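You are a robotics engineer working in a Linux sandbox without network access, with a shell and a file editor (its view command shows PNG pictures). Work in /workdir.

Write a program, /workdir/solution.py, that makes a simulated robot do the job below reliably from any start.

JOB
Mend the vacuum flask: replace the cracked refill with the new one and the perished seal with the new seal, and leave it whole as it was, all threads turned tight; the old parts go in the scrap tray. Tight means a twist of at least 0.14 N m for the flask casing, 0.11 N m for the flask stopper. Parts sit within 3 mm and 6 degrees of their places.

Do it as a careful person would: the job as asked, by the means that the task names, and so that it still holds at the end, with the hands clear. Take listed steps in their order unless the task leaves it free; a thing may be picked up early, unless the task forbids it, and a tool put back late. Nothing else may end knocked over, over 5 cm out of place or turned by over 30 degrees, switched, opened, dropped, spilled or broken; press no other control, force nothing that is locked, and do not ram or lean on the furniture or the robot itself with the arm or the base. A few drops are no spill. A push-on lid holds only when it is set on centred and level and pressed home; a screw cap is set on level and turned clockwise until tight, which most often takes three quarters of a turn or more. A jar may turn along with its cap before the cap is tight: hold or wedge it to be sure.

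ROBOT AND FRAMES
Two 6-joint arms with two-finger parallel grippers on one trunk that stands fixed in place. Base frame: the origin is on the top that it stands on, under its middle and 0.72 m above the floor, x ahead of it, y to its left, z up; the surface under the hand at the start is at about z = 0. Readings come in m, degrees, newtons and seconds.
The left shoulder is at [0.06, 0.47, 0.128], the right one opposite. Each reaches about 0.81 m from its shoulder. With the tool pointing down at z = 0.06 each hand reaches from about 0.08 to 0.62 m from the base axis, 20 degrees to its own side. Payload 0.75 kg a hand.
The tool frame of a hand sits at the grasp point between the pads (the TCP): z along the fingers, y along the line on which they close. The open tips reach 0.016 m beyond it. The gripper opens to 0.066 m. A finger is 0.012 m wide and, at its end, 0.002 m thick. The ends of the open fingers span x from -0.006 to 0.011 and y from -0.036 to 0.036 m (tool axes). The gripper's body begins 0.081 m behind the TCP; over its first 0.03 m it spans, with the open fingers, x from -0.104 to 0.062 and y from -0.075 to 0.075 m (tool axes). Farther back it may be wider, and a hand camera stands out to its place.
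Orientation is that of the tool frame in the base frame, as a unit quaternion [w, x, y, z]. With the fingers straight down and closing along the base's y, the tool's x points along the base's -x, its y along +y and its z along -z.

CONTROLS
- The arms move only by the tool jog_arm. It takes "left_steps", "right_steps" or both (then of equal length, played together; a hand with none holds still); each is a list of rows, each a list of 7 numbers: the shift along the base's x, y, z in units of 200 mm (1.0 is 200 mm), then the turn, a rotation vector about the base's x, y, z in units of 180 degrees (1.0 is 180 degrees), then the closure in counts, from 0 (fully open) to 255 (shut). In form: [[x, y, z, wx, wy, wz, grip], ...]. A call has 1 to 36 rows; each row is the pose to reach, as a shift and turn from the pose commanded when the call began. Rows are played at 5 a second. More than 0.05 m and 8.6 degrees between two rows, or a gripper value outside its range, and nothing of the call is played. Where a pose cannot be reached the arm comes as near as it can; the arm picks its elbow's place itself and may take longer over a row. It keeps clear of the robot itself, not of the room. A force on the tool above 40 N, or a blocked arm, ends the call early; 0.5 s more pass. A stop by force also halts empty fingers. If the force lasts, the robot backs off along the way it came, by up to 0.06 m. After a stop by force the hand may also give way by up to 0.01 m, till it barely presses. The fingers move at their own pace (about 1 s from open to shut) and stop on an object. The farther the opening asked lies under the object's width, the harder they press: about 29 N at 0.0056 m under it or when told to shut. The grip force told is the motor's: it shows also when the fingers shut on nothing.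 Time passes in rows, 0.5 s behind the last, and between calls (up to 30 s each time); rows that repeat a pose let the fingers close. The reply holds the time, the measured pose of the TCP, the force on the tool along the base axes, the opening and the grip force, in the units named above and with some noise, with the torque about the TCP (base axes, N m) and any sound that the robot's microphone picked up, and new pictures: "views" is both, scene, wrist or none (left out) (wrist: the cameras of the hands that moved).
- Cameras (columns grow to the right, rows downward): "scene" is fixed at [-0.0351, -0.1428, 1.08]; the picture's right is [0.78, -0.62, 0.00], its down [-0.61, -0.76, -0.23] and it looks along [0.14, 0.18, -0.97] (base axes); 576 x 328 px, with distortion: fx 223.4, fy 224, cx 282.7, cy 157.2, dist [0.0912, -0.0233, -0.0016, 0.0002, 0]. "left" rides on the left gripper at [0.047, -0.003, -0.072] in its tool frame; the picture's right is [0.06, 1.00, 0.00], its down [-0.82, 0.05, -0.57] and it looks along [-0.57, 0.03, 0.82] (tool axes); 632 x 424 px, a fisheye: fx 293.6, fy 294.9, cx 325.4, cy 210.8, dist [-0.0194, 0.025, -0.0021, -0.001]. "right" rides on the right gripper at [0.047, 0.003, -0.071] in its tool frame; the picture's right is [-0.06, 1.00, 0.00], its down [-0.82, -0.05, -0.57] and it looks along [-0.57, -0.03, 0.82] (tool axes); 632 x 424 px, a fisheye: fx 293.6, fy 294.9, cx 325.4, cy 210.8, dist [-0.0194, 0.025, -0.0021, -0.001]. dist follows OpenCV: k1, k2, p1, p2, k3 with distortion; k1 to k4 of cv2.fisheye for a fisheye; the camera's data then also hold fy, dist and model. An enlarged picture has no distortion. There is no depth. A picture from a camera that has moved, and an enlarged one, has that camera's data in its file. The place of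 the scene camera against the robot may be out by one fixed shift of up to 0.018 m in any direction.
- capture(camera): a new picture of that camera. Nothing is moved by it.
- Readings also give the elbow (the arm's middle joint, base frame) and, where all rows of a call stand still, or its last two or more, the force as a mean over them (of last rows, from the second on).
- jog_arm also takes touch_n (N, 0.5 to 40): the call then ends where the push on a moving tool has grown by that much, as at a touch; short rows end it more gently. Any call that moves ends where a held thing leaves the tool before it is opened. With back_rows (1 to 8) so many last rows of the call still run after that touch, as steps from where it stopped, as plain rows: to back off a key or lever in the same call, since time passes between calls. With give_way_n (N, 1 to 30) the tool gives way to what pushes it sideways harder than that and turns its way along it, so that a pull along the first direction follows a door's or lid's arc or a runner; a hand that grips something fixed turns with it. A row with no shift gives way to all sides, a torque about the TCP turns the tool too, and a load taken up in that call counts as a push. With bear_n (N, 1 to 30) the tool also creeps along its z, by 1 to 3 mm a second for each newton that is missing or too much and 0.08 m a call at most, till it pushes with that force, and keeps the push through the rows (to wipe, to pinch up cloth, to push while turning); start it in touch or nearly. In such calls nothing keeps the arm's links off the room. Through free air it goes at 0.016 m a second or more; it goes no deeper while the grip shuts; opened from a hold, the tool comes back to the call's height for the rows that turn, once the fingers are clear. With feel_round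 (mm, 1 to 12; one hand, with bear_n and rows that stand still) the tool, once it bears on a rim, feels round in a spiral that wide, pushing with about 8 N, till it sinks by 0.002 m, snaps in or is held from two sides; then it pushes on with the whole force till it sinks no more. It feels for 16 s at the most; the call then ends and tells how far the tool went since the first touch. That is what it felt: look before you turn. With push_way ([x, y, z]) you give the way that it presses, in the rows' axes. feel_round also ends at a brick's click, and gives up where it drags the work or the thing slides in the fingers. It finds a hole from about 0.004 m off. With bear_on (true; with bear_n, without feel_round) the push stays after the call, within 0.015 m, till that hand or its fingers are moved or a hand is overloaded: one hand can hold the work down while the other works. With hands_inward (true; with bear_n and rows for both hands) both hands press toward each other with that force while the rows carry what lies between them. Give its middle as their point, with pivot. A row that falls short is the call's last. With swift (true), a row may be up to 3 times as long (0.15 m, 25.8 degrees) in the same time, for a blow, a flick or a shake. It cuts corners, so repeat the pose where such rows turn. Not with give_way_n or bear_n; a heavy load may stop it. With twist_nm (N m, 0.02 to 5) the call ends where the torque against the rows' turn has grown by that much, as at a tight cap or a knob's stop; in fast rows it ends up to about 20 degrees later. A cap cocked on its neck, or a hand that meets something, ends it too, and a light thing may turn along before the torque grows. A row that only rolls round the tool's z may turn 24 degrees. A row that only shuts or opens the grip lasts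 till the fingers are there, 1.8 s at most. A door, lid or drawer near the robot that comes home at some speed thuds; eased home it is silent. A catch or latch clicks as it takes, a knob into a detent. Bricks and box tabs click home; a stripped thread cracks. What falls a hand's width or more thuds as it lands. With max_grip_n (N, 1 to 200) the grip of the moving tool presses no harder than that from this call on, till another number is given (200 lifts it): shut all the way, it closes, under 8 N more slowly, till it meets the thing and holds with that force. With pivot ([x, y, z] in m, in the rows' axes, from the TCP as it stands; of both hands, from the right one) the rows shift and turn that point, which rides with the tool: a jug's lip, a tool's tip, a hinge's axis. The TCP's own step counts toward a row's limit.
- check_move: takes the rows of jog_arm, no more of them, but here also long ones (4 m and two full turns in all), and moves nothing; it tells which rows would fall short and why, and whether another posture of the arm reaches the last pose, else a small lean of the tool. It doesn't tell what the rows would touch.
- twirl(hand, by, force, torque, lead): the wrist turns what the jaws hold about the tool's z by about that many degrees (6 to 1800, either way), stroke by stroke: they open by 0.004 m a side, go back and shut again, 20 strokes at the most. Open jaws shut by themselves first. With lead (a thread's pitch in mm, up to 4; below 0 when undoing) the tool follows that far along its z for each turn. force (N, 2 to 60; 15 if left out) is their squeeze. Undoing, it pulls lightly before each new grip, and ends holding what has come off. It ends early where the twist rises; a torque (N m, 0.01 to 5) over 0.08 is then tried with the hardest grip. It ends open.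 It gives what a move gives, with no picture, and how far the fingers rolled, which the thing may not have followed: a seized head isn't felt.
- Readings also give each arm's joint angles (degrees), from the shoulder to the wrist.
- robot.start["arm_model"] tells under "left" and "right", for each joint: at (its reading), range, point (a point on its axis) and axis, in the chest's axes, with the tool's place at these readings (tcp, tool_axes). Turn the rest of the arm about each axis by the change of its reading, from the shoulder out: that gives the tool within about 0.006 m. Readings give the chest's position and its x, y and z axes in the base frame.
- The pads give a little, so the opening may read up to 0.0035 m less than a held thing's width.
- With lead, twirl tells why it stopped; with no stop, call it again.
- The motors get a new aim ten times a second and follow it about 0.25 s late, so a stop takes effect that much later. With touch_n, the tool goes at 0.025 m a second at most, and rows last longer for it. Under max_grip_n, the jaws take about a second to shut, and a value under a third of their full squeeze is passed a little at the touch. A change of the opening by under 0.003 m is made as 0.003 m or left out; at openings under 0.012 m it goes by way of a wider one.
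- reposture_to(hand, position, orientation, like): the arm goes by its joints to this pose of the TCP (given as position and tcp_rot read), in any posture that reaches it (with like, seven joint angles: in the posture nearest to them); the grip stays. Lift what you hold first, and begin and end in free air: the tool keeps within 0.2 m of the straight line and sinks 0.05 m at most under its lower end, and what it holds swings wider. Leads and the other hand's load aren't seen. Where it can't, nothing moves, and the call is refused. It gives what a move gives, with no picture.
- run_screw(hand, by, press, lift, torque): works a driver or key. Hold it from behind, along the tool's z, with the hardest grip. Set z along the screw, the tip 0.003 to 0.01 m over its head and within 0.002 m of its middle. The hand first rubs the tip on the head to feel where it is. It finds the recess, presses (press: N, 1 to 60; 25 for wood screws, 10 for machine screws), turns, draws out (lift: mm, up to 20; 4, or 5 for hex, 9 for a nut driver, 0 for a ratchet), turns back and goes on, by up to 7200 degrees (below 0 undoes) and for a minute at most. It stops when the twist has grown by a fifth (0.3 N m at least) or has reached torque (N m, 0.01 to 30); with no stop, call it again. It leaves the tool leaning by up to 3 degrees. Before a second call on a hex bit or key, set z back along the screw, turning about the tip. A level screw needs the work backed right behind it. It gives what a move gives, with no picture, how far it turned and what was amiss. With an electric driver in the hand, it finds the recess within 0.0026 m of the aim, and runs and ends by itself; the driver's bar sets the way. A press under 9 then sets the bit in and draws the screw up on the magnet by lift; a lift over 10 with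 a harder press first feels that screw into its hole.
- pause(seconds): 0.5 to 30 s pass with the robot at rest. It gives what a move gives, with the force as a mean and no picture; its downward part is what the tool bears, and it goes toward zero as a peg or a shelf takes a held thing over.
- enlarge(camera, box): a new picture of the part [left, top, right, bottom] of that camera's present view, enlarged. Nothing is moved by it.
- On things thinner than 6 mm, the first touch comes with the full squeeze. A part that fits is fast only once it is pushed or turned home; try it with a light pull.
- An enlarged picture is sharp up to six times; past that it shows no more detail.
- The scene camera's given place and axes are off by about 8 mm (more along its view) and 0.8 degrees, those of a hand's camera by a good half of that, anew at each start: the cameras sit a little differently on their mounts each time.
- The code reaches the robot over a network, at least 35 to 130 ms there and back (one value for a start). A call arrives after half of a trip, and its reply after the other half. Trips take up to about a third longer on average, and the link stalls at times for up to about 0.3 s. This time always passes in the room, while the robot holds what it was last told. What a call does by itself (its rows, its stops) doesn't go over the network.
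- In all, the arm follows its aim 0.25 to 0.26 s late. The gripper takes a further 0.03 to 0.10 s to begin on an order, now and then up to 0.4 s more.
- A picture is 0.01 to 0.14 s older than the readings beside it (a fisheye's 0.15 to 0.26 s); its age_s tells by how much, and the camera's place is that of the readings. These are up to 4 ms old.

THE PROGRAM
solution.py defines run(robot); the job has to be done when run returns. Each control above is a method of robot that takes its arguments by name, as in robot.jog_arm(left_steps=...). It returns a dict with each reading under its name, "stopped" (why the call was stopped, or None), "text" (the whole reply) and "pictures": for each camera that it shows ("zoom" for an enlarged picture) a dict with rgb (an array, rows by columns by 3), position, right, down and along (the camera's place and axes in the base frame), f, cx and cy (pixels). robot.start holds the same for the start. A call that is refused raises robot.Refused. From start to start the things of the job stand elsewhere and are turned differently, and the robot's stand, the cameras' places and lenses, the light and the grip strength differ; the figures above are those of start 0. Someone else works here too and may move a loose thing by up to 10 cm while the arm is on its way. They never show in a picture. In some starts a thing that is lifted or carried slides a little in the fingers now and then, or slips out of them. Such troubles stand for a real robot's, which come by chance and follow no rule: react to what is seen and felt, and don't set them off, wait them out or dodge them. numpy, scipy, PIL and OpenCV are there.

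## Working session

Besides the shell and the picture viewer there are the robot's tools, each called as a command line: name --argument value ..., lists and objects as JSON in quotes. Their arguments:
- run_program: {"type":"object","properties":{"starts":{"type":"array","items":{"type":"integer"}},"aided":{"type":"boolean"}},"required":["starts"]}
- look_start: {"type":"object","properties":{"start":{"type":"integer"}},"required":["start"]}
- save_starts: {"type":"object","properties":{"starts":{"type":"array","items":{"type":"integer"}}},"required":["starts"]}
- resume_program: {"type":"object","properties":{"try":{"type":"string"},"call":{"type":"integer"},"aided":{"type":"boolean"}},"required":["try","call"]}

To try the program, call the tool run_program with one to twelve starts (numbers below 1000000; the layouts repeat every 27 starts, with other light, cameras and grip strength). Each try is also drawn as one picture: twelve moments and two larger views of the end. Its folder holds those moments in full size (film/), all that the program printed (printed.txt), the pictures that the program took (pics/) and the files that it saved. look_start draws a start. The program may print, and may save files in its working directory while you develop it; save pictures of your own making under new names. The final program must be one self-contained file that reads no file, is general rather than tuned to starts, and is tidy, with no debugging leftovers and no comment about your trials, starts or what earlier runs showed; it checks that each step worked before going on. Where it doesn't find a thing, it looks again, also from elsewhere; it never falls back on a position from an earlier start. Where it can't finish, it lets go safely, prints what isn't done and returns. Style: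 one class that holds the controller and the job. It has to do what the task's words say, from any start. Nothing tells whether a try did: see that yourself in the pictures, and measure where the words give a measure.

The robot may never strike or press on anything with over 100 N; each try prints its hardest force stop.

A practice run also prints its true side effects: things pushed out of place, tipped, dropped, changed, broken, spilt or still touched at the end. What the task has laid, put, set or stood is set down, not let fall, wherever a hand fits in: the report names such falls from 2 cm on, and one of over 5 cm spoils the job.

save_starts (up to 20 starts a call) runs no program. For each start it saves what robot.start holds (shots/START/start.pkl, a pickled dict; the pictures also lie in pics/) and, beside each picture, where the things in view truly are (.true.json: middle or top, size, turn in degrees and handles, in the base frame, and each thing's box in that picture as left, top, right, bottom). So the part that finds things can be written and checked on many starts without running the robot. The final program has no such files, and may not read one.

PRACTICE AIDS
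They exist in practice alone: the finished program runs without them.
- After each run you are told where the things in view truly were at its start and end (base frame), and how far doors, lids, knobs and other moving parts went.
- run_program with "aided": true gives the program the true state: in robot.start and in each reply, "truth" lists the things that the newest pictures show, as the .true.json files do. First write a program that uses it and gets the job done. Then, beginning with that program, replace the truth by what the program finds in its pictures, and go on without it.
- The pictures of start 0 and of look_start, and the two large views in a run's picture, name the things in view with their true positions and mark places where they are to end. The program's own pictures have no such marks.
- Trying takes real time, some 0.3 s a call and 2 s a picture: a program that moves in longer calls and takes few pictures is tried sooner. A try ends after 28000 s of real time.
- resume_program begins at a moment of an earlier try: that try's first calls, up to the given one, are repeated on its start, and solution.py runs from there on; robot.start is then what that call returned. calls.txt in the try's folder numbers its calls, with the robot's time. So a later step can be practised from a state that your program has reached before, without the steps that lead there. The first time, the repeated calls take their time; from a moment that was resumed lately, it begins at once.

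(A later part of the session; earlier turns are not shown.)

```bash
cd /workdir; cat src/c_geom.py
```

```text
# ---- Geometry ----

def unit(vector):
    vector = np.asarray(vector, float)
    return vector / (np.linalg.norm(vector, axis=-1, keepdims=True) + 1e-12)


def turned(rotation_vector):
    return Rotation.from_rotvec(rotation_vector).as_matrix()


def turn_between(start, end):
    """The rotation vector, in base axes, that takes one attitude to the other."""
    return Rotation.from_matrix(end @ start.T).as_rotvec()


def poses_between(start, end, metres, radians):
    """Even steps from one pose (a place and axes) to another, none longer than so much."""
    shift, turn = end[0] - start[0], turn_between(start[1], end[1])
    count = int(max(np.linalg.norm(shift) / metres, np.linalg.norm(turn) / radians)) + 1
    return [(start[0] + shift * k / count, turned(turn * k / count) @ start[1]) for k in range(1, count + 1)]


def about(axis, angle):
    """Rotation matrices about axis number 0, 1 or 2, for any array of angles."""
    angle = np.asarray(angle, float)
    i, j = (axis + 1) % 3, (axis + 2) % 3
    matrix = np.zeros(angle.shape + (3, 3))
    matrix[..., axis, axis] = 1
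    matrix[..., i, i] = matrix[..., j, j] = np.cos(angle)
    matrix[..., j, i], matrix[..., i, j] = np.sin(angle), -np.sin(angle)
    return matrix


def attitude(bearing, dip=90):
    """The tool's axes with the fingers toward a bearing and so many degrees below the level."""
    return about(2, np.radians(bearing)) @ about(1, np.radians(90 + np.asarray(dip, float)))


def toward(bearing):
    return about(2, np.radians(bearing))[..., 0]


def bearing_of(vector):
    return np.degrees(np.arctan2(vector[..., 1], vector[..., 0]))


def across(axis):
    """Two unit vectors at right angles to an axis and to each other."""
    first = unit(np.cross(axis, [1, 0, 0] if abs(axis[0]) < 0.9 else [0, 1, 0]))
    return first, np.cross(axis, first)


def grid(xs, ys, z=0.0):
    x, y = np.meshgrid(xs, ys, indexing="ij")
    return np.stack([x, y, np.full(x.shape, float(z))], -1)


def gap_to_prism(sideways, points, height):
    """The distance of points from an upright prism, given their distance from it in plan."""
    above = points[..., 2] - height
    return np.hypot(np.maximum(sideways, 0), np.maximum(above, 0)) + np.minimum(np.maximum(sideways, above), 0)


def gap_to_cylinder(points, middle, radius, height):
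    return gap_to_prism(np.linalg.norm(points[..., :2] - middle[:2], axis=-1) - radius, points, height)


def risk_of(gap):
    """How unwelcome a clearance is: nothing from 3 cm on, 1 at 1 cm."""
    return (np.maximum(0.03 - gap, 0) / 0.02) ** 3


def apart(one, other):
    """The distance between places in plan."""
    return np.linalg.norm((one - other)[..., :2], axis=-1)


def closure_for(width):
    return round(SHUT * (1 - width / WIDEST))


def forward(side, joints):
    """The TCP, the tool's axes, the elbow and the wrist at these joint angles."""
    q = np.moveaxis(joints * JOINT_SIGN[side], -1, 0)
    swing = about(2, q[0])
    elbow = SHOULDER[side] + (swing @ about(1, q[1] + ELBOW_KINK))[..., 2] * UPPER_ARM
    forearm = swing @ about(1, q[1] + q[2])
    wrist = elbow + forearm[..., 2] * FOREARM
    axes = forearm @ about(2, q[3]) @ about(1, q[4]) @ about(2, q[5])
    return wrist + axes[..., 2] * WRIST_TO_TCP, axes, elbow, wrist


def inverse(side, tcp, axes, forearm_roll=0.0):
    """Joint angles for a pose, with the forearm's roll nearest to the given one; NaN out of reach."""
    wrist = tcp - axes[..., 2] * WRIST_TO_TCP - SHOULDER[side]
    swing = np.arctan2(wrist[..., 1], wrist[..., 0])
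    cosine = ((wrist ** 2).sum(-1) - UPPER_ARM ** 2 - FOREARM ** 2) / (2 * UPPER_ARM * FOREARM)
    bend = np.arccos(np.where(np.abs(cosine) <= 1, cosine, np.nan))
    lean = (np.arctan2(np.hypot(wrist[..., 0], wrist[..., 1]), wrist[..., 2])
            - np.arctan2(FOREARM * np.sin(bend), UPPER_ARM + FOREARM * np.cos(bend)))
    m = np.swapaxes(about(2, swing) @ about(1, lean + bend), -1, -2) @ axes
    roll = forearm_roll * JOINT_SIGN[side][3]
    s = np.where(m[..., 0, 2] * np.cos(roll) + m[..., 1, 2] * np.sin(roll) >= 0, 1, -1)
    return JOINT_SIGN[side] * np.stack([
        swing, lean - ELBOW_KINK, bend + ELBOW_KINK, np.arctan2(s * m[..., 1, 2], s * m[..., 0, 2]),
        s * np.arccos(np.clip(m[..., 2, 2], -1, 1)), np.arctan2(s * m[..., 2, 1], -s * m[..., 2, 0])], -1)


# ---- Pictures ----

def make_view(picture):
    """A picture with its lens; the camera's place and axes are filled in by whoever knows them."""
    return Record(rgb=picture["rgb"], focal=np.array([picture["f"], picture.get("fy", picture["f"])]),
                  centre=np.array([picture["cx"], picture["cy"]]),
                  fisheye=picture["dist"] if picture.get("model") == "fisheye" else None,
                  eye=None, axes=None, screens=[])


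def project(view, points):
    local = (points - view.eye) @ view.axes
    if view.fisheye is None:
        return local[..., :2] / np.maximum(local[..., 2:], 1e-4) * view.focal + view.centre
    off_axis = np.linalg.norm(local[..., :2], axis=-1, keepdims=True) + 1e-12
    angle = np.arctan2(off_axis, local[..., 2:])
    bent = angle * np.polyval([*view.fisheye[3::-1], 1], np.minimum(angle, 1.5) ** 2)
    return local[..., :2] / off_axis * bent * view.focal + view.centre


def in_sight(view, points):
    """Which points lie in the picture and are not behind the hand's own fingers."""
    pixels, rays = project(view, points), points - view.eye
    seen = ((pixels > 3) & (pixels < np.array(view.rgb.shape[1::-1]) - 4)).all(-1)
    seen &= unit(rays) @ view.axes[:, 2] > 0.5
    for faces in view.screens:
        rate = rays @ faces[:, :3].T + 1e-12
        crossing = -(faces[:, :3] @ view.eye + faces[:, 3]) / rate
        seen &= np.where(rate < 0, crossing, 0).max(-1) > np.where(rate > 0, crossing, 1).min(-1).clip(max=1)
    return seen


def sample(image, pixels):
    pixels = pixels.astype(np.float32)
    return cv2.remap(image, pixels[..., 0], pixels[..., 1], cv2.INTER_LINEAR, borderMode=cv2.BORDER_REPLICATE)


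def smoothed(rgb, blur):
    return cv2.GaussianBlur(np.sqrt(rgb.astype(np.float32) / 255), (0, 0), blur)


def edge_frames(view, points, tangents):
    """The pixels of points on edges, with the directions across and along the edges."""
    pixels = project(view, points)
    along = unit(project(view, points + 1e-4 * tangents) - pixels)
    return pixels, along[:, ::-1] * [-1, 1], along


def nearest_edges(image, pixels, normals, along, reach):
    """The way along each normal to the likeliest edge, and that edge's contrast."""
    steps = np.arange(-reach - 1, reach + 1.01, 0.5)
    line = pixels[:, None] + steps[:, None] * normals[:, None]
    profile = sum(sample(image, line + k * along[:, None]) for k in range(-2, 3)) / 5
    slope, steps = np.linalg.norm(profile[:, 4:] - profile[:, :-4], axis=-1), steps[2:-2]
    before, here, after = slope[:, :-2], slope[:, 1:-1], slope[:, 2:]
    merit = np.minimum(here, 0.12 + 0.1 * here) * np.exp(-0.5 * (steps[1:-1] / (0.7 * reach)) ** 2)
    merit *= (here >= before) & (here > after)
    best = np.arange(len(pixels)), merit.argmax(1)
    shift = 0.5 * (before - after)[best] / np.minimum((before - 2 * here + after)[best], -1e-9)
    return steps[1:-1][best[1]] + 0.5 * np.clip(shift, -1, 1), np.where(merit[best] > 0, here[best], 0)


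def outline(view, shape, base, axis, count=64):
    """Points and tangents of the rims and flanks of a round part, where the camera can see them."""
    u, v = across(axis)
    eye = view.eye - base
    facing = np.arctan2(eye @ v, eye @ u)
    angles = facing + (np.arange(count) + 0.5) * 2 * np.pi / count
    spokes = np.outer(np.cos(angles), u) + np.outer(np.sin(angles), v)
    points = [radius * spokes + z * axis for radius, z in shape.rims]
    tangents = [np.cross(axis, spokes)] * len(points)
    for radius, low, high in shape.flanks:
        heights = np.arange(low + 0.001, high, 0.002)
        half = np.arccos(min(1.0, radius / np.hypot(eye @ u, eye @ v)))
        for angle in (facing - half, facing + half) if half > 0.3 else ():
            points.append(radius * (np.cos(angle) * u + np.sin(angle) * v) + np.outer(heights, axis))
            tangents.append(np.tile(axis, (len(heights), 1)))
    points, tangents = np.vstack(points), np.vstack(tangents)
    way = np.r_[np.arange(0.001, 0.02, 0.001), np.arange(0.02, 0.22, 0.002)]
    rays = points[:, None] + unit(eye - points)[:, None] * way[:, None]
    z = rays @ axis
    radii, heights = np.array(shape.profile).T
    inside = np.hypot(rays @ u, rays @ v) < np.interp(z, heights, radii) - 0.0005
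    covered = (inside & (z > heights[0] + 0.0005) & (z < heights[-1] - 0.0005)).any(1)
    seen = ~covered & in_sight(view, points + base)
    return points[seen] + base, tangents[seen]


def outline_contrast(view, image, shape, base, axis, reach):
    """How much of a round part's outline lies within so many pixels of strong edges in a view's image."""
    points, tangents = outline(view, shape, base, axis, 32)
    if not len(points):
        return 0.0
    pixels, normals, _ = edge_frames(view, points, tangents)
    sides = sample(image, np.stack([pixels + reach * normals, pixels - reach * normals]))
    return (np.minimum(np.linalg.norm(sides[0] - sides[1], axis=-1), 0.2) - 0.07).sum()


def match_roughly(view, shape, base, axis, doubt):
    """Tries many poses round a guess and narrows down on the one whose outline lies on edges."""
    random, image = np.random.default_rng(0), smoothed(view.rgb, 1.5)
    points, tangents = outline(view, shape, base, axis, 40)
    if len(points) < 10:
        return base, axis
    normals, top, root = edge_frames(view, points, tangents)[1], base + axis * shape.height, np.linalg.cholesky(doubt)
    pixel_spread = view.focal[0] * np.sqrt(np.diag(doubt)[:3].max()) / np.linalg.norm(top - view.eye)
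    best = np.zeros((1, 6))
    for width, share in ((12, 1.2), (7, 0.6), (4, 0.3), (2.5, 0.12)):
        step = normals * max(1.5, min(width, 0.6 * share * pixel_spread))
        tries = best[random.integers(len(best), size=900)] + random.normal(size=(900, 6)) * share
        tries[:len(best)] = best
        moves = tries @ root.T
        pixels = project(view, points + moves[:, None, :3] + np.cross(moves[:, None, 3:], points - top))
        contrast = np.linalg.norm(sample(image, pixels + step) - sample(image, pixels - step), axis=-1)
        best = tries[np.argsort(0.001 * (tries ** 2).sum(1) - np.minimum(contrast, 0.2).mean(1))[:12]]
    move = root @ best[0]
    axis = turned(move[3:]) @ axis
    return top + move[:3] - axis * shape.height, axis


def match(view, shape, base, axis, doubt):
    """Fits a round part to a picture, from a guess of its base and axis.

    The doubt of the guess, and that of the result, is a covariance of the part's top
    and of a small turn about it. The shares tell how much of the outline, and of the rims, lies on edges.
    """
    base, axis = match_roughly(view, shape, base, axis, doubt)
    image, damping = smoothed(view.rgb, 0.8), np.linalg.inv(doubt)
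    for reach in (6, 4, 3, 2, 2):
        points, tangents = outline(view, shape, base, axis)
        if len(points) < 20:
            return Record(base=base, axis=axis, share=0.0, rim_share=0.0)
        pixels, normals, along = edge_frames(view, points, tangents)
        miss, contrast = nearest_edges(image, pixels, normals, along, reach)
        top, found = base + axis * shape.height, contrast > 0.025
        slide = np.stack([((project(view, points + 1e-5 * e) - pixels) * normals).sum(1) for e in np.eye(3)], 1) / 1e-5
        effect, step = np.hstack([slide, np.cross(points - top, slide)]), np.zeros(6)
        for _ in range(6):
            weight = found / (1 + ((miss - effect @ step) / max(0.6, reach / 4)) ** 2)
            knowledge = effect.T @ (effect * weight[:, None]) / 4
            step = np.linalg.solve(knowledge + damping, effect.T @ (miss * weight) / 4)
        axis = turned(step[3:]) @ axis
        base = top + step[:3] - axis * shape.height
    ray = top - view.eye
    depth = ray * (0.00015 + 0.2 * np.linalg.norm(ray) / view.focal[0]) / shape.radius
    doubt = np.linalg.inv(knowledge + 0.01 * damping) + loosely(0.0002, 0.17)
    doubt[:3, :3] += np.outer(depth, depth)
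    slack = np.maximum(1.2, 0.0003 * np.linalg.norm(slide, axis=1))
    on_edge, rims = found & (np.abs(miss - effect @ step) < slack), np.abs(tangents @ axis) < 0.5
    return Record(base=base, axis=axis, top=base + axis * shape.height, doubt=doubt,
                  share=on_edge.mean(), rim_share=on_edge[rims].sum() / max(rims.sum(), 8))


def match_fallen(view, shape, middle, axis):
    """Fits a round part that lies on its side, with its middle at a known height."""
    found = match(view, shape, middle - axis * shape.height / 2, axis, loosely(0.008, 4))
    ray = found.base + found.axis * shape.height / 2 - view.eye
    depth = (middle[2] - view.eye[2]) / ray[2]
    return Record(middle=view.eye + ray * depth, axis=unit(found.axis * [1, 1, 0]), share=found.share - abs(depth - 1))


def loosely(metres, degrees):
    """The doubt of a pose that is known to about so much."""
    return np.diag([metres] * 3 + [np.radians(degrees)] * 3) ** 2


def find_fingertips(view, opening):
    """The point between the fingertips as a view in tool axes shows it, and how well the fingers fit."""
    points, tangents = [], []
    for side in (-1, 1):
        corners = (FINGER + [0, opening / 2, 0]) * [1, side, 1]
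        for start, end, shares in ((1, 0, np.linspace(0.03, 0.5, 12)), (2, 3, np.linspace(0.12, 0.88, 8)),
                                   (3, 4, np.linspace(0.03, 0.7, 14))):
            edge = corners[end] - corners[start]
            points.append(corners[start] + np.outer(shares, edge))
            tangents.append(np.tile(unit(edge) * side * (-1 if start == 1 else 1), (len(shares), 1)))
    points, tangents = np.vstack(points), np.vstack(tangents)
    image, zoom = smoothed(view.rgb, 0.8), view.focal[0] / 293
    tries = FINGERTIPS + 1.2e-3 * (np.indices((31, 31, 31)).reshape(3, -1).T - 15)
    step = 2 * zoom * edge_frames(view, points + FINGERTIPS, tangents)[1]
    pixels, grey = project(view, points + tries[:, None]), image.mean(-1)
    merit = np.clip(sample(grey, pixels + step) - sample(grey, pixels - step), -0.1, 0.15).mean(1)

    def placed(x, corners=points):
        return (corners + 1e-3 * x[:3] - view.eye) @ turned([0.01 * x[3], 0, 0.01 * x[4]]) + view.eye

    def misses(x):
        return np.r_[((project(view, placed(x)) - edges) * normals).sum(1)[contrast > 0.04], 0.5 * x[3:]]

    x = np.r_[1e3 * tries[merit.argmax()], 0, 0]
    for reach in (4, 2.5, 2):
        pixels, normals, along = edge_frames(view, placed(x), tangents)
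        miss, contrast = nearest_edges(image, pixels, normals, along, reach * zoom)
        edges = pixels + miss[:, None] * normals
        x = least_squares(misses, x, loss="cauchy", f_scale=0.5).x
    return placed(x, np.zeros(3)), (np.abs(misses(x)[:-2]) < 0.7).sum() / len(points)
```

```bash
cd /workdir; cat src/d_map.py; cat src/f_plan.py
```

```text
# ---- Maps of the table ----

NEARBY = grid(*[np.arange(-64, 65) * MAP_CELL] * 2)


def map_points(height=0.0):
    return grid(*(MAP_CORNER[i] + MAP_CELL * np.arange(MAP_SHAPE[i]) for i in (0, 1)), height)


def on_map(values, points):
    cells = np.rint(np.nan_to_num(points[..., :2] - MAP_CORNER) / MAP_CELL).astype(int)
    cells = np.clip(cells, 0, np.array(MAP_SHAPE) - 1)
    return values[cells[..., 0], cells[..., 1]]


def ring_kernel(inner, outer):
    steps = np.arange(-int(outer / MAP_CELL) - 1, int(outer / MAP_CELL) + 2) * MAP_CELL
    radius = np.hypot(steps, steps[:, None])
    weights = np.clip(np.minimum(radius - inner if inner else 1, outer - radius) / MAP_CELL + 0.5, 0, 1)
    return (weights / weights.sum()).astype(np.float32)


def ring_mean(values, inner, outer):
    return cv2.filter2D(values.astype(np.float32), -1, ring_kernel(inner, outer))


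def usual_colour(views, points):
    return np.median(np.vstack([sample(view.rgb, project(view, points[None]))[0, in_sight(view, points)] for view in views]), 0)


def tone(view, name):
    """One quality of each pixel, judged against the colour of the table."""
    relative = np.log((cv2.GaussianBlur(view.rgb.astype(np.float32), (0, 0), 0.7) + 4) / (view.table_colour + 4))
    light = relative.mean(-1)
    if name == "not table":
        return 1 - tone(view, "table")
    if name == "table":
        red, green, blue = np.moveaxis(cv2.GaussianBlur(relative - light[..., None], (0, 0), 1.5), -1, 0)
        alike = (blue - red > -0.12) & (np.abs(green) < 0.07) & (light > -0.75) & (light < 0.35)
        return cv2.erode(alike.astype(np.float32), np.ones((3, 3)))
    return {"light": np.clip(light, -1, 0), "pale": np.clip(2 * relative[..., 0], 0, 1),
            "warm": np.clip(relative[..., 0] - relative[..., 2], 0, 1),
            "red": np.clip(2 * (relative[..., 0] - relative[..., 1] - 0.5), 0, 1)}[name].astype(np.float32)


def from_above(view, name, height):
    """A tone of the view laid out on the map at some height, and where the view shows that well."""
    points = map_points(height)
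    seen = unit(view.eye - points)[..., 2] > (0.25 if name == "red" or height > 0.15 else 0.48)
    seen[seen] = in_sight(view, points[seen])
    return sample(tone(view, name), project(view, points)) * seen, seen


def merged(views, name, height):
    """The mean of a tone on the map over several views; zero where none of them shows it."""
    layers, seen = np.swapaxes([from_above(view, name, height) for view in views], 0, 1)
    return (layers.sum(0) / (seen.sum(0) + 0.3)).astype(np.float32)


def likeness(views, shape):
    """For each place on the map, how much the views agree that such a part stands there."""
    votes, counts = np.zeros((2, len(shape.marks)) + MAP_SHAPE)
    for view in views:
        layers = {key: from_above(view, *key) for key in {mark[:2] for mark in shape.marks}}
        for k, (name, height, *rings) in enumerate(shape.marks):
            values, seen = layers[name, height]
            shown = [ring_mean(seen, *ring) for ring in rings]
            more, less = (ring_mean(values, *ring) / (share + 1e-6) for ring, share in zip(rings, shown))
            usable = np.minimum(*shown) > 0.6
            votes[k] += usable * np.clip(more - less, -0.1, 0.6)
            counts[k] += usable
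    return (votes / (counts + 2)).min(0)


def peaks(values, count):
    """The places of the highest few hills on a map, the highest first."""
    values, points = values.copy(), map_points()
    for _ in range(count):
        cell = np.unravel_index(values.argmax(), MAP_SHAPE)
        yield points[cell], values[cell]
        values[np.linalg.norm(points - points[cell], axis=-1) < 0.05] = -1


def gap_to_rectangle(points, bearing, size):
    """The distance of points in plan from the edge of a rectangle about the origin; below zero inside it."""
    local = np.abs(points @ about(2, np.radians(bearing)))[..., :2] - np.asarray(size) / 2
    return np.linalg.norm(np.maximum(local, 0), axis=-1) + np.minimum(local.max(-1), 0)


def gap_to_tray(tray, points):
    return gap_to_rectangle(points - tray.place, tray.bearing, TRAY_SIZE)


def rectangles(values, size, bearings):
    """For each bearing and place, how much higher the values are within a rectangle than just round it."""
    merits = []
    for bearing in bearings:
        gap = gap_to_rectangle(NEARBY, bearing, size)
        inside, outside = gap < 0, (gap > 0.003) & (gap < 0.02)
        kernel = inside / inside.sum() - outside / outside.sum()
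        merits.append(cv2.filter2D(values, -1, kernel.astype(np.float32)))
    return np.array(merits)


def find_tray(views, allowed):
    """The rectangle of the tray's size whose rim is dark against the table round it and its own floor."""
    light, best = merged(views, "light", TRAY_RIM - 0.004), Record(merit=-1)
    for bearing in range(-90, 90, 3):
        gap, local = gap_to_rectangle(NEARBY, bearing, TRAY_SIZE), NEARBY @ about(2, np.radians(bearing))
        sides = np.argmax(np.concatenate([local[..., :2], -local[..., :2]], -1) - np.tile(TRAY_SIZE / 2, 2), -1)
        rim, outside, inside = np.abs(gap + 0.003) < 0.004, np.abs(gap - 0.014) < 0.007, np.abs(gap + 0.025) < 0.008
        contrasts = []
        for side in range(4):
            zones = [zone & (sides == side) for zone in (rim, outside, inside)]
            kernel = sum(weight * zone / zone.sum() for weight, zone in zip((-1, 0.6, 0.4), zones))
            contrasts.append(cv2.filter2D(light, -1, kernel.astype(np.float32)))
        merit = (np.mean(contrasts, 0) + np.min(contrasts, 0)) / 2 * allowed
        if merit.max() > best.merit:
            best = Record(place=next(peaks(merit, 1))[0], bearing=bearing, merit=merit.max())
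    return best

    # ---- Planning ----

    def risk(self, hand, points, axes, **options):
        """The risk of poses: that of their least clearance, and more for awkward postures."""
        joints = self.solve(hand, points, axes)
        near_limit = np.maximum(1 - np.minimum(joints - JOINT_LOW, JOINT_HIGH - joints).min(-1) / 0.1, 0)
        straight_wrist = np.maximum(1 - np.abs(joints[..., 4]) / 0.26, 0)
        behind_post = (points[..., 0] < 0) & (points[..., 1] * SHOULDER[hand.side][1] < 0)
        risk = risk_of(self.clearance(hand, joints, **options)) + near_limit ** 2 + 10 * straight_wrist ** 2
        return np.nan_to_num(risk + 100 * behind_post, nan=1e6)

    @staticmethod
    def way_in(thing, axes):
        """The places of the pinch for a first look at a standing thing, for a close one, and for the grip."""
        shape = thing.shape
        grip = thing.place + UP * shape.grip + axes @ shape.aside
        over = grip + UP * (shape.height - shape.grip + shape.aside[2] + HOVER)
        return over + 0.015 * UP + shape.stand_back * np.cross(UP, axes[..., 1]), over, grip

    def plan_pick(self, hand, thing, dips=(90,), ignore=(), others=None):
        """The attitude in which the hand best looks at a thing from above and takes it, with its risk."""
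        offsets, slopes = np.array([(offset, dip) for dip in dips for offset in
                                    (range(-180, 180, 10) if dip == 90 else range(-30, 31, 10))]).T
        bearings = bearing_of(thing.place - SHOULDER[hand.side]) + offsets + 180 * (slopes > 90)
        axes = attitude(bearings, slopes)
        risks = self.risk(hand, np.stack(self.way_in(thing, axes)), axes, ignore=[thing, *ignore], others=others).max(0)
        best = np.argmin(risks + 4e-4 * np.abs(offsets) + 0.01 * (90 - slopes))
        return Record(axes=axes[best], dip=slopes[best], risk=risks[best] + 0.01 * (max(dips) - slopes[best]))

    def reach_of(self, hand, points):
        return apart(points, SHOULDER[hand.side])

    def free_spots(self, thing):
        """Places on the table where a thing can stand."""
        spots, radius = map_points()[::6, ::6].reshape(-1, 3), thing.shape.radius
        room = np.minimum(on_map(self.off_table, spots), self.room_at(spots + 0.005 * UP, [thing]))
        return spots[(room > radius + 0.025) & (spots[:, 0] > -0.06)]

    def poses_at_work(self, spot, bearing):
        """Per hand, the places of the pinch and the attitudes that the work on a spot takes."""
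        holds = [(spot + UP * hold.height + toward(bearing) * (hold.past - back), attitude(bearing, hold.dip))
                 for hold in (FOOT_HOLD, REFILL_HOLD) for back in (0, 0.05)]
        turns = [(spot + UP * height + 0 * toward(bearing), attitude(bearing + 180 + roll))
                 for height, roll in ((FLASK.grip, -STROKE / 2), (FLASK.grip, STROKE / 2), (FLASK.grip, 0), (LIFTED, 0))]
        return [(hand, *map(np.array, zip(*poses))) for hand, poses in ((self.holder, holds), (self.worker, turns))]

    def waiting_risks(self, work):
        """By name, for the parts that wait on the table: the risk that they are in the way or hard to take in their turn."""
        holder, worker = (self.balls(hand, self.solve(hand, points, axes))
                          for hand, points, axes in self.poses_at_work(work.spot, work.bearing))
        reserved = np.vstack([*holder, *worker])
        waiting = [thing for thing in (self.refill, self.seal, self.casing) if thing.standing]
        return {thing.name: self.plan_pick(self.worker, thing, ignore=waiting[:k], others=holder[0]).risk + risk_of(
                    (gap_to_cylinder(reserved[:, :3], thing.place, thing.shape.radius, thing.shape.height) - reserved[:, 3]).min())
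                for k, thing in enumerate(waiting)}

    def choose_work_spot(self):
        """Where the flask is best worked on, and from which bearing the holder comes."""
        start = self.flask.place.copy()
        spots = self.free_spots(self.flask)
        spots = np.vstack([start, spots[(self.reach_of(self.worker, spots) < 0.45) & (self.reach_of(self.holder, spots) < 0.76)]])
        offsets = np.arange(-52.5, 53, 7.5)
        bearings = bearing_of(spots - SHOULDER[self.holder.side])[:, None] + offsets
        poses = self.poses_at_work(spots[:, None], bearings)
        cleared, as_it_is = (sum(self.risk(*pose, ignore=ignore, others=[]).max(0) for pose in poses)
                             for ignore in (self.things, [self.flask]))
        carrying = np.r_[0, 0.4 * MOVING_RISK + 0.3 * np.linalg.norm(spots[1:] - start, axis=1)]
        cleared += carrying[:, None] + 0.004 * np.abs(offsets)
        least = np.minimum(as_it_is + carrying[:, None] + 0.004 * np.abs(offsets), cleared + MOVING_RISK)
        best = Record(risk=np.inf)
        for k in np.argsort(least.min(1))[:250]:
            if least[k].min() >= best.risk:
                break
            work = Record(spot=spots[k], bearing=bearings[k, least[k].argmin()], risk=cleared[k, least[k].argmin()])
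            self.flask.place[:] = work.spot
            risks = self.waiting_risks(work)
            work.risk += sum(min(risks[thing.name], self.moving_risk(thing)) for thing in (self.refill, self.seal))
            best = min(best, work, key=lambda choice: choice.risk)
        self.flask.place[:] = start
        return best

    def moving_risk(self, thing):
        return MOVING_RISK + self.plan_pick(self.worker, thing, ANY_DIP, others=[]).risk

    def choose_spot(self, hand, thing, near, dip, rate, good=0.0):
        """A free spot for a thing that is near and has little risk, for the hand and by a rating that is good at best."""
        spots, before = self.free_spots(thing), (thing.place.copy(), thing.standing)
        spots = spots[self.reach_of(hand, spots) < (0.55 if dip == 90 else 0.7)]
        best, thing.standing = Record(risk=np.inf), True
        for spot in spots[np.argsort(apart(spots, near))][:700]:
            carrying = 2 * apart(spot, near)
            if best.risk < good + carrying:
                break
            thing.place[:] = spot
            plan = self.plan_pick(hand, thing, [dip])
            plan.risk, plan.spot = plan.risk + carrying, spot
            if plan.risk + good < best.risk:
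                plan.risk += rate()
                best = min(best, plan, key=lambda choice: choice.risk)
        thing.place[:], thing.standing = before
        self.require(best.risk < good + 30, f"there is no room to set the {thing.name} down")
        return best

    def plan_tray(self, aside, turn, dip):
        """The holder's best attitude over a spot so far beside the tray's long axis, about so far turned from it."""
        spot = self.tray.place + aside * toward(self.tray.bearing + 90) + TRAY_FLOOR * UP
        offsets = np.array([0, 8, -8, 16, -16] * 2)
        axes = attitude(self.tray.bearing + turn + offsets + np.repeat([0, 180], 5), dip)
        risks = self.risk(self.holder, spot + 0.05 * UP + np.zeros((10, 3)), axes, others=[]) + 0.01 * np.abs(offsets)
        return Record(spot=spot, axes=axes[risks.argmin()], risk=risks.min())
```

```bash
cd /workdir; sed -n 1,300p src/e_ctrl.py
```

```text
class FlaskMender:
    """The controller of both arms, and the job."""

    def __init__(self, robot):
        self.robot = robot
        self.reading = dict(robot.start)
        # What is believed of both arms' errors and of the things' places, and the covariance of that.
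        self.belief = np.zeros(24)
        self.doubt = np.diag(np.tile(ERROR_SIZE, 2) ** 2)
        self.belief, self.doubt = np.pad(self.belief, (0, 3 * len(THINGS))), np.pad(self.doubt, (0, 3 * len(THINGS)))
        self.hands = []
        for first, side in ((0, "left"), (12, "right")):
            self.hands.append(Record(
                side=side, slots=np.arange(first, first + 12), errors=self.belief[first:first + 12],
                tips_seen=(FINGERTIPS - CAMERA_AT[side]) @ CAMERA_AXES[side], lens=robot.start["pictures"][side],
                closure=OPEN, load=None, last_look=np.zeros(6), slack=np.zeros(6)))
        self.things = []
        for first, (name, shape, stage) in zip(range(24, len(self.belief), 3), THINGS):
            self.things.append(Record(name=name, shape=shape, stage=stage, slots=np.arange(first, first + 3),
                                      place=self.belief[first:first + 3], standing=False, lying=None))
        self.flask, self.casing, self.refill, self.seal, self.old_refill, self.old_seal = self.things
        self.overviews, self.in_trouble = [], False
        self.worker = self.holder = self.work = None
        self.tray = self.bare = self.clutter = self.off_table = None

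    # ---- Readings and the model of the arms ----

    def call(self, control, **arguments):
        reply = getattr(self.robot, control)(**arguments)
        self.reading.update(reply)
        return reply

    @staticmethod
    def require(condition, complaint):
        if not condition:
            raise RuntimeError(complaint)

    def opening(self, hand):
        return self.reading[hand.side + "_opening"]

    def read_pose(self, hand):
        w, x, y, z = self.reading[hand.side + "_tcp_rot"]
        return np.array(self.reading[hand.side + "_position"]), Rotation.from_quat([x, y, z, w]).as_matrix()

    def joints(self, hand):
        """The joint angles as read, sharpened by the finer reading of the tool's pose."""
        told = np.radians(np.delete(self.reading[hand.side + "_joint angles"], 2))
        sharp = inverse(hand.side, *self.read_pose(hand), told[3])
        return sharp if np.abs(sharp - told).max() < 0.03 else told

    def pose(self, hand, joints=None, errors=None):
        """Where the pinch point truly is, and the tool's true axes."""
        joints = self.joints(hand) if joints is None else joints
        errors = hand.errors if errors is None else errors
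        tcp, axes = forward(hand.side, joints + errors[:6])[:2]
        return tcp + errors[6:9] + axes @ PINCH, axes

    def solve(self, hand, point, axes, forearm_roll=0.0):
        """The joint readings that truly put the pinch point there; NaN where the arm can't."""
        joints = inverse(hand.side, point - axes @ PINCH - hand.errors[6:9], axes, forearm_roll) - hand.errors[:6]
        within = ((joints > JOINT_LOW) & (joints < JOINT_HIGH)).all(-1, keepdims=True)
        return np.where(within, joints, np.nan)

    def camera(self, hand, joints, errors=None):
        errors = hand.errors if errors is None else errors
        point, axes = self.pose(hand, joints, errors)
        camera_axes = axes @ turned(errors[9:]) @ CAMERA_AXES[hand.side]
        return point + axes @ (FINGERTIPS - PINCH) - camera_axes @ hand.tips_seen, camera_axes

    def load_pose(self, hand):
        """The base and the axis of what the hand holds."""
        point, axes = self.pose(hand)
        return point + axes @ hand.load.base, axes @ hand.load.axis

    def fresh_view(self, hand, picture):
        view = make_view(picture)
        view.hand, view.joints, view.opening, view.load = hand, self.joints(hand), self.opening(hand), hand.load
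        return self.place_view(view)

    def place_view(self, view):
        """Gives a view the true place of its camera, and of the fingers, the load and the post in front of it."""
        hand = view.hand
        view.eye, view.axes = self.camera(hand, view.joints)
        point, axes = self.pose(hand, view.joints)
        corners = FINGER + FINGERTIPS - PINCH + [0, view.opening / 2, 0]
        shaft = SHAFT_FOOT + grid([-0.03, 0.03], [-0.03, 0.03]).reshape(-1, 1, 3) + np.outer([0.04, 0.6], SHAFT_WAY)
        solids = [point + (corners * [1, side, 1]) @ axes.T for side in (-1, 1)] + [shaft.reshape(-1, 3)]
        if view.load:
            ring = view.load.base + view.load.shape.radius * toward(np.arange(0, 360, 30))[:, :2] @ across(view.load.axis)
            solids.append(point + np.vstack([ring, ring + view.load.axis * view.load.shape.height]) @ axes.T)
        view.screens = [ConvexHull(solid).equations - [0, 0, 0, 0.0005] for solid in solids]
        return view

    # ---- Plain moves ----

    def play(self, hand, poses, closure=None, **options):
        """Sets the fingers and takes the tool through poses (as read), one to a row; true if a twist ended that."""
        tcp, axes = self.read_pose(hand)
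        poses = [pose for pair in zip([(tcp, axes), *poses], poses) for pose in poses_between(*pair, 0.048, 0.145)]
        if closure is not None:
            hand.closure, poses = closure, [(tcp, axes), *poses]
        postures = inverse(hand.side, *map(np.array, zip((tcp, axes), *poses)), self.joints(hand)[3])
        for change in np.nan_to_num(np.diff(postures, axis=0)):
            hand.slack = np.clip(hand.slack + change, -JOINT_PLAY, JOINT_PLAY)
        for first in range(0, len(poses), 36):
            part = poses[first:first + 36]
            rows = [[*((p - tcp) / 0.2).tolist(), *(turn_between(axes, a) / np.pi).tolist(), hand.closure] for p, a in part]
            stopped = self.call("jog_arm", **{hand.side + "_steps": rows}, views="none", **options)["stopped"]
            if stopped:
                self.require("torque grew" in stopped, stopped)
                return True
            tcp, axes = part[-1]
        return False

    def nudge(self, hand, shift, turn=(0, 0, 0), step=0.02):
        """Shifts and turns the tool along a straight line; returns both as one vector."""
        tcp, axes = self.read_pose(hand)
        self.play(hand, poses_between((tcp, axes), (tcp + shift, turned(turn) @ axes), step, 0.12))
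        return np.r_[shift, turn]

    def glide(self, hand, point, axes, step=0.02):
        """Heads straight for a true pose. A joint that turns back is asked for its play on top."""
        now = self.joints(hand)
        change = inverse(hand.side, point - axes @ PINCH - hand.errors[6:9], axes, now[3]) - hand.errors[:6] - now
        self.require(np.isfinite(change).all(), f"the {hand.side} hand can't reach its aim")
        change += (np.sign(change) * JOINT_PLAY - hand.slack) * np.minimum(1, np.abs(change) / np.radians(0.15)) ** 2
        (tcp, start), (aim, end) = forward(hand.side, now)[:2], forward(hand.side, now + change)[:2]
        return self.nudge(hand, aim - tcp, turn_between(start, end), step)

    def settle(self, hand, point, axes, within=0.001):
        """Goes to a true pose nearby and works off what the soft joints leave over."""
        for _ in range(6):
            now, now_axes = self.pose(hand)
            if np.linalg.norm((point - now) * [1, 1, 0.6]) < within and np.linalg.norm(turn_between(now_axes, axes)) < 6 * within + 0.003:
                return
            self.glide(hand, point, axes)

    def go_straight(self, hand, point, axes, within=0.001, step=0.02):
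        """A straight way in short stretches, each of which corrects the last one's drift."""
        start = self.pose(hand)[0]
        count = int(np.linalg.norm(point - start) / step) + 1
        for k in range(1, count + 1):
            self.glide(hand, start + (point - start) * k / count, axes, step / 3)
        self.settle(hand, point, axes, within)

    def rise(self, hand, height):
        """Takes the pinch straight up to a height, or as near to that as the arm reaches."""
        point, axes = self.pose(hand)
        rises = np.linspace(0, height - point[2], 16)
        reachable = np.isfinite(self.solve(hand, point + np.outer(rises, UP), axes, self.joints(hand)[3])).all(-1)
        rise = rises[reachable].max(initial=0)
        if rise > 0.004:
            self.go_straight(hand, point + rise * UP, axes, 0.004, 0.03)

    def push_down(self, hand, point, axes, force=4, step=0.003):
        """Lowers the pinch toward a point; true if it bears on something with that force first. It then eases off."""
        free, push, stalls, strain = 5.0, 0.0, 0, np.zeros(6)
        while self.pose(hand)[0][2] > point[2] + 0.0005:
            height = self.pose(hand)[0][2]
            if stalls < 2 and push < free + 8:
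                strain += self.glide(hand, np.r_[point[:2], height - step], axes)
            else:
                strain += self.nudge(hand, -0.0025 * UP)
            push = self.reading[hand.side + "_ft_force"][2]
            if height - self.pose(hand)[0][2] > step / 2 and push < free + 4:
                free, stalls, strain = max(push, 0), 0, np.zeros(6)
                continue
            stalls += 1
            if push - free > force + 10 * (stalls == 1) or push > 32 or stalls > 5 + force / 1.5:
                self.nudge(hand, -0.8 * strain[:3], -0.8 * strain[3:], 0.005)
                return True
        return False

    def lean_down(self, hand):
        """Leans lightly on a standing thing that the hand holds, as the joints might else creep and lift it."""
        for _ in range(7):
            if self.reading[hand.side + "_ft_force"][2] < 4:
                self.nudge(hand, -0.003 * UP)

    def grip(self, hand, width, force=200):
        """Opens the fingers to a width or, with none, shuts them on what is between them."""
        self.play(hand, [self.read_pose(hand)], closure_for(width), max_grip_n=force)

    def roll(self, hand, degrees, **options):
        """Grips hard and turns the last joint alone, anticlockwise above zero; true if a twist ended that."""
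        tcp, axes = self.read_pose(hand)
        angles = np.radians(np.r_[np.linspace(0, degrees, int(abs(degrees) / 6) + 2)[1:], degrees])
        return self.play(hand, [(tcp, axes @ about(2, -angle)) for angle in angles], SHUT, max_grip_n=200, **options)

    # ---- Keeping clear ----

    def balls(self, hand, joints, load=None):
        """Balls (x, y, z, radius) that cover the hand, its load and, last of all, nine for the arm."""
        tcp, axes, elbow, wrist = forward(hand.side, joints + hand.errors[:6])
        finger = FINGER_BALLS + [0, WIDEST / 2, 0, 0]
        local = np.vstack([finger, finger * [1, -1, 1, 1], HAND_BALLS] + ([] if load is None else [load.balls]))
        middles = [tcp[..., None, :] + np.einsum("...ij,kj->...ki", axes, local[:, :3])]
        for start, end, shares in ((wrist, elbow, [0.15, 0.3, 0.45, 0.6, 0.8]), (elbow, SHOULDER[hand.side], [0, 0.2, 0.4, 0.6])):
            middles.append(start[..., None, :] + (end - start)[..., None, :] * np.array(shares)[:, None])
        middles = np.concatenate(middles, -2) + hand.errors[6:9]
        radii = np.r_[local[:, 3], [0.04] * 5, [0.055] * 4]
        return np.concatenate([middles, np.broadcast_to(radii[:, None], middles.shape[:-1] + (1,))], -1)

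    def room_at(self, points, ignore=(), clutter=True):
        """The distance of points from the post, the tray, the job's things and whatever else stands there."""
        gaps = [gap_to_cylinder(points, SHAFT_FOOT, POST_RADIUS, POST_HEIGHT),
                np.linalg.norm(np.cross(points - SHAFT_FOOT, SHAFT_WAY), axis=-1) - SHAFT_RADIUS]
        gaps += [gap_to_cylinder(points, thing.place, thing.shape.radius, thing.place[2] + thing.shape.height)
                 for thing in self.things if thing.standing and thing.name not in [other.name for other in ignore]]
        if self.tray is not None:
            gaps.append(gap_to_prism(gap_to_tray(self.tray, points), points, TRAY_RIM))
        if self.clutter is not None and clutter:
            gaps.append(gap_to_prism(on_map(self.clutter, points), points, CLUTTER_HEIGHT))
        return np.min(gaps, 0)

    def clearance(self, hand, joints, ignore=(), load=None, others=None, table=False):
        """The least gap round the arm in each of these postures; -1 for one that it can't take.

        others are the balls of the other arm; left out, that arm counts where it now is.
        """
        balls = self.balls(hand, joints, load)
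        middles, radii = balls[..., :3], balls[..., 3]
        gaps = self.room_at(middles, ignore)
        for side, shoulder in SHOULDER.items():
            part = slice(0, -9 if side == hand.side else None)
            for radius, height in ((0.105, 0.02), (0.062, 0.17)):
                gaps[..., part] = np.minimum(gaps[..., part], gap_to_cylinder(middles[..., part, :], shoulder, radius, height))
        other = self.hands[hand is self.hands[0]]
        others = self.balls(other, self.joints(other), other.load) if others is None else others
        if len(others):
            gaps_between = cdist(np.nan_to_num(middles).reshape(-1, 3), others[:, :3]) - others[:, 3]
            gaps = np.minimum(gaps, gaps_between.min(1).reshape(gaps.shape))
        if table:
            gaps = np.minimum(gaps, middles[..., 2] + 0.016)
        return np.nan_to_num((gaps - radii).min(-1), nan=-1.0)

    def plan_route(self, hand, goal, ignore=()):
        """Corners (joint angles) of a short, low way to the goal that keeps well clear of everything."""
        start = self.joints(hand)
        ends, end_axes = self.pose(hand, np.array([start, goal]))
        middle, middle_axes = self.pose(hand, (start + goal) / 2)
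        detours = grid(*[[0, -0.06, 0.06, -0.13, 0.13]] * 2).reshape(-1, 3)
        routes = []
        for level in (0, 0.05, 0.1, 0.15, 0.19, 0.23, 0.27, 0.3, 0.33):
            raised = np.vstack([ends, middle + detours])
            raised[:, 2] = np.maximum(raised[:, 2], level)
            corners = self.solve(hand, raised, np.concatenate([end_axes, [middle_axes] * len(detours)]))
            corners[:2] = np.where(np.isnan(corners[:2]), [start, goal], corners[:2])
            routes += [[start, corners[0], via, corners[1], goal]
                       for via in [corners[:2].mean(0), *corners[2:]] if not np.isnan(via).any()]
        routes = np.array(routes)
        legs = np.diff(routes, axis=1)
        postures = routes[:, :-1, None] + legs[:, :, None] * np.linspace(0.05, 1, 12)[:, None]
        gaps = self.clearance(hand, postures, ignore, hand.load, table=True)
        lengths = np.linalg.norm(legs * [1, 1, 1, 0.5, 0.5, 0.2], axis=-1)
        tight = 8 * risk_of(gaps)
        cost = lengths.sum(1) + (tight.mean(2) * (lengths + 0.1)).sum(1) + 0.3 * tight.max((1, 2))
        heights = self.pose(hand, routes[:, 1:4])[0][..., 2].mean(1)
        # A load travels low, where a slip does least harm; an empty hand passes over whatever may have been moved.
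        cost += 8 * heights if hand.load else 60 * np.maximum(0.23 - heights, 0) * max(0, np.linalg.norm((ends[1] - ends[0])[:2]) - 0.06)
        best, at_ends = cost.argmin(), self.clearance(hand, np.array([start, goal]), ignore, hand.load, table=True)
        self.require(gaps[best].min() > min(0, *at_ends) - 0.02, f"the {hand.side} hand has no free way")
        return routes[best], gaps[best].min()

    def postures_along(self, hand, corners):
        """Joint angles along a route, one set for each row."""
        postures, pace = [], 0.02 if hand.load else 0.04
        for start, end in zip(corners[:-1], corners[1:]):
            tcps, turns = forward(hand.side, np.linspace(start, end, 41))[:2]
            shift = np.linalg.norm(np.diff(tcps, axis=0), axis=1).max()
            turn = max(np.linalg.norm(turn_between(a, b)) for a, b in zip(turns[:-1], turns[1:]))
            count = int(np.ceil(max(40 * shift / pace, 40 * turn / 0.13, np.abs(end - start).max() / 0.15) - 0.02))
            postures += list(np.linspace(start, end, count + 1)[1:])
        return postures

    def travel(self, hand, point, axes, ignore=()):
        """Takes the hand through free air to a true pose."""
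        goal = self.solve(hand, point, axes)
        if np.isnan(goal).any():
            goal = self.solve(hand, point, axes, np.pi)
        self.require(np.isfinite(goal).all(), f"the {hand.side} hand can't reach its aim")
        postures = self.postures_along(hand, self.plan_route(hand, goal, ignore)[0])
        postures = [posture for posture in postures[:-1] if abs(posture[4]) > 0.1] + postures[-1:]
        while postures:
            bend = self.joints(hand)[4]
            stretch = list(takewhile(lambda posture: posture[4] * bend > 0, postures))
            if stretch:
                self.play(hand, [forward(hand.side, posture)[:2] for posture in stretch])
            del postures[:len(stretch) or self.cross_over(hand, postures)]

    def cross_over(self, hand, postures):
        """Rows can't take the wrist through straight, so the arm goes by its joints; tells how many postures on."""
        for count, posture in enumerate(postures[:6], 1):
            tcp, axes = forward(hand.side, posture)[:2]
            x, y, z, w = Rotation.from_matrix(axes).as_quat()
            try:
                reply = self.call("reposture_to", hand=hand.side, position=tcp.tolist(), orientation=[w, x, y, z],
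                                  like=np.insert(np.degrees(posture), 2, 0).tolist())
```

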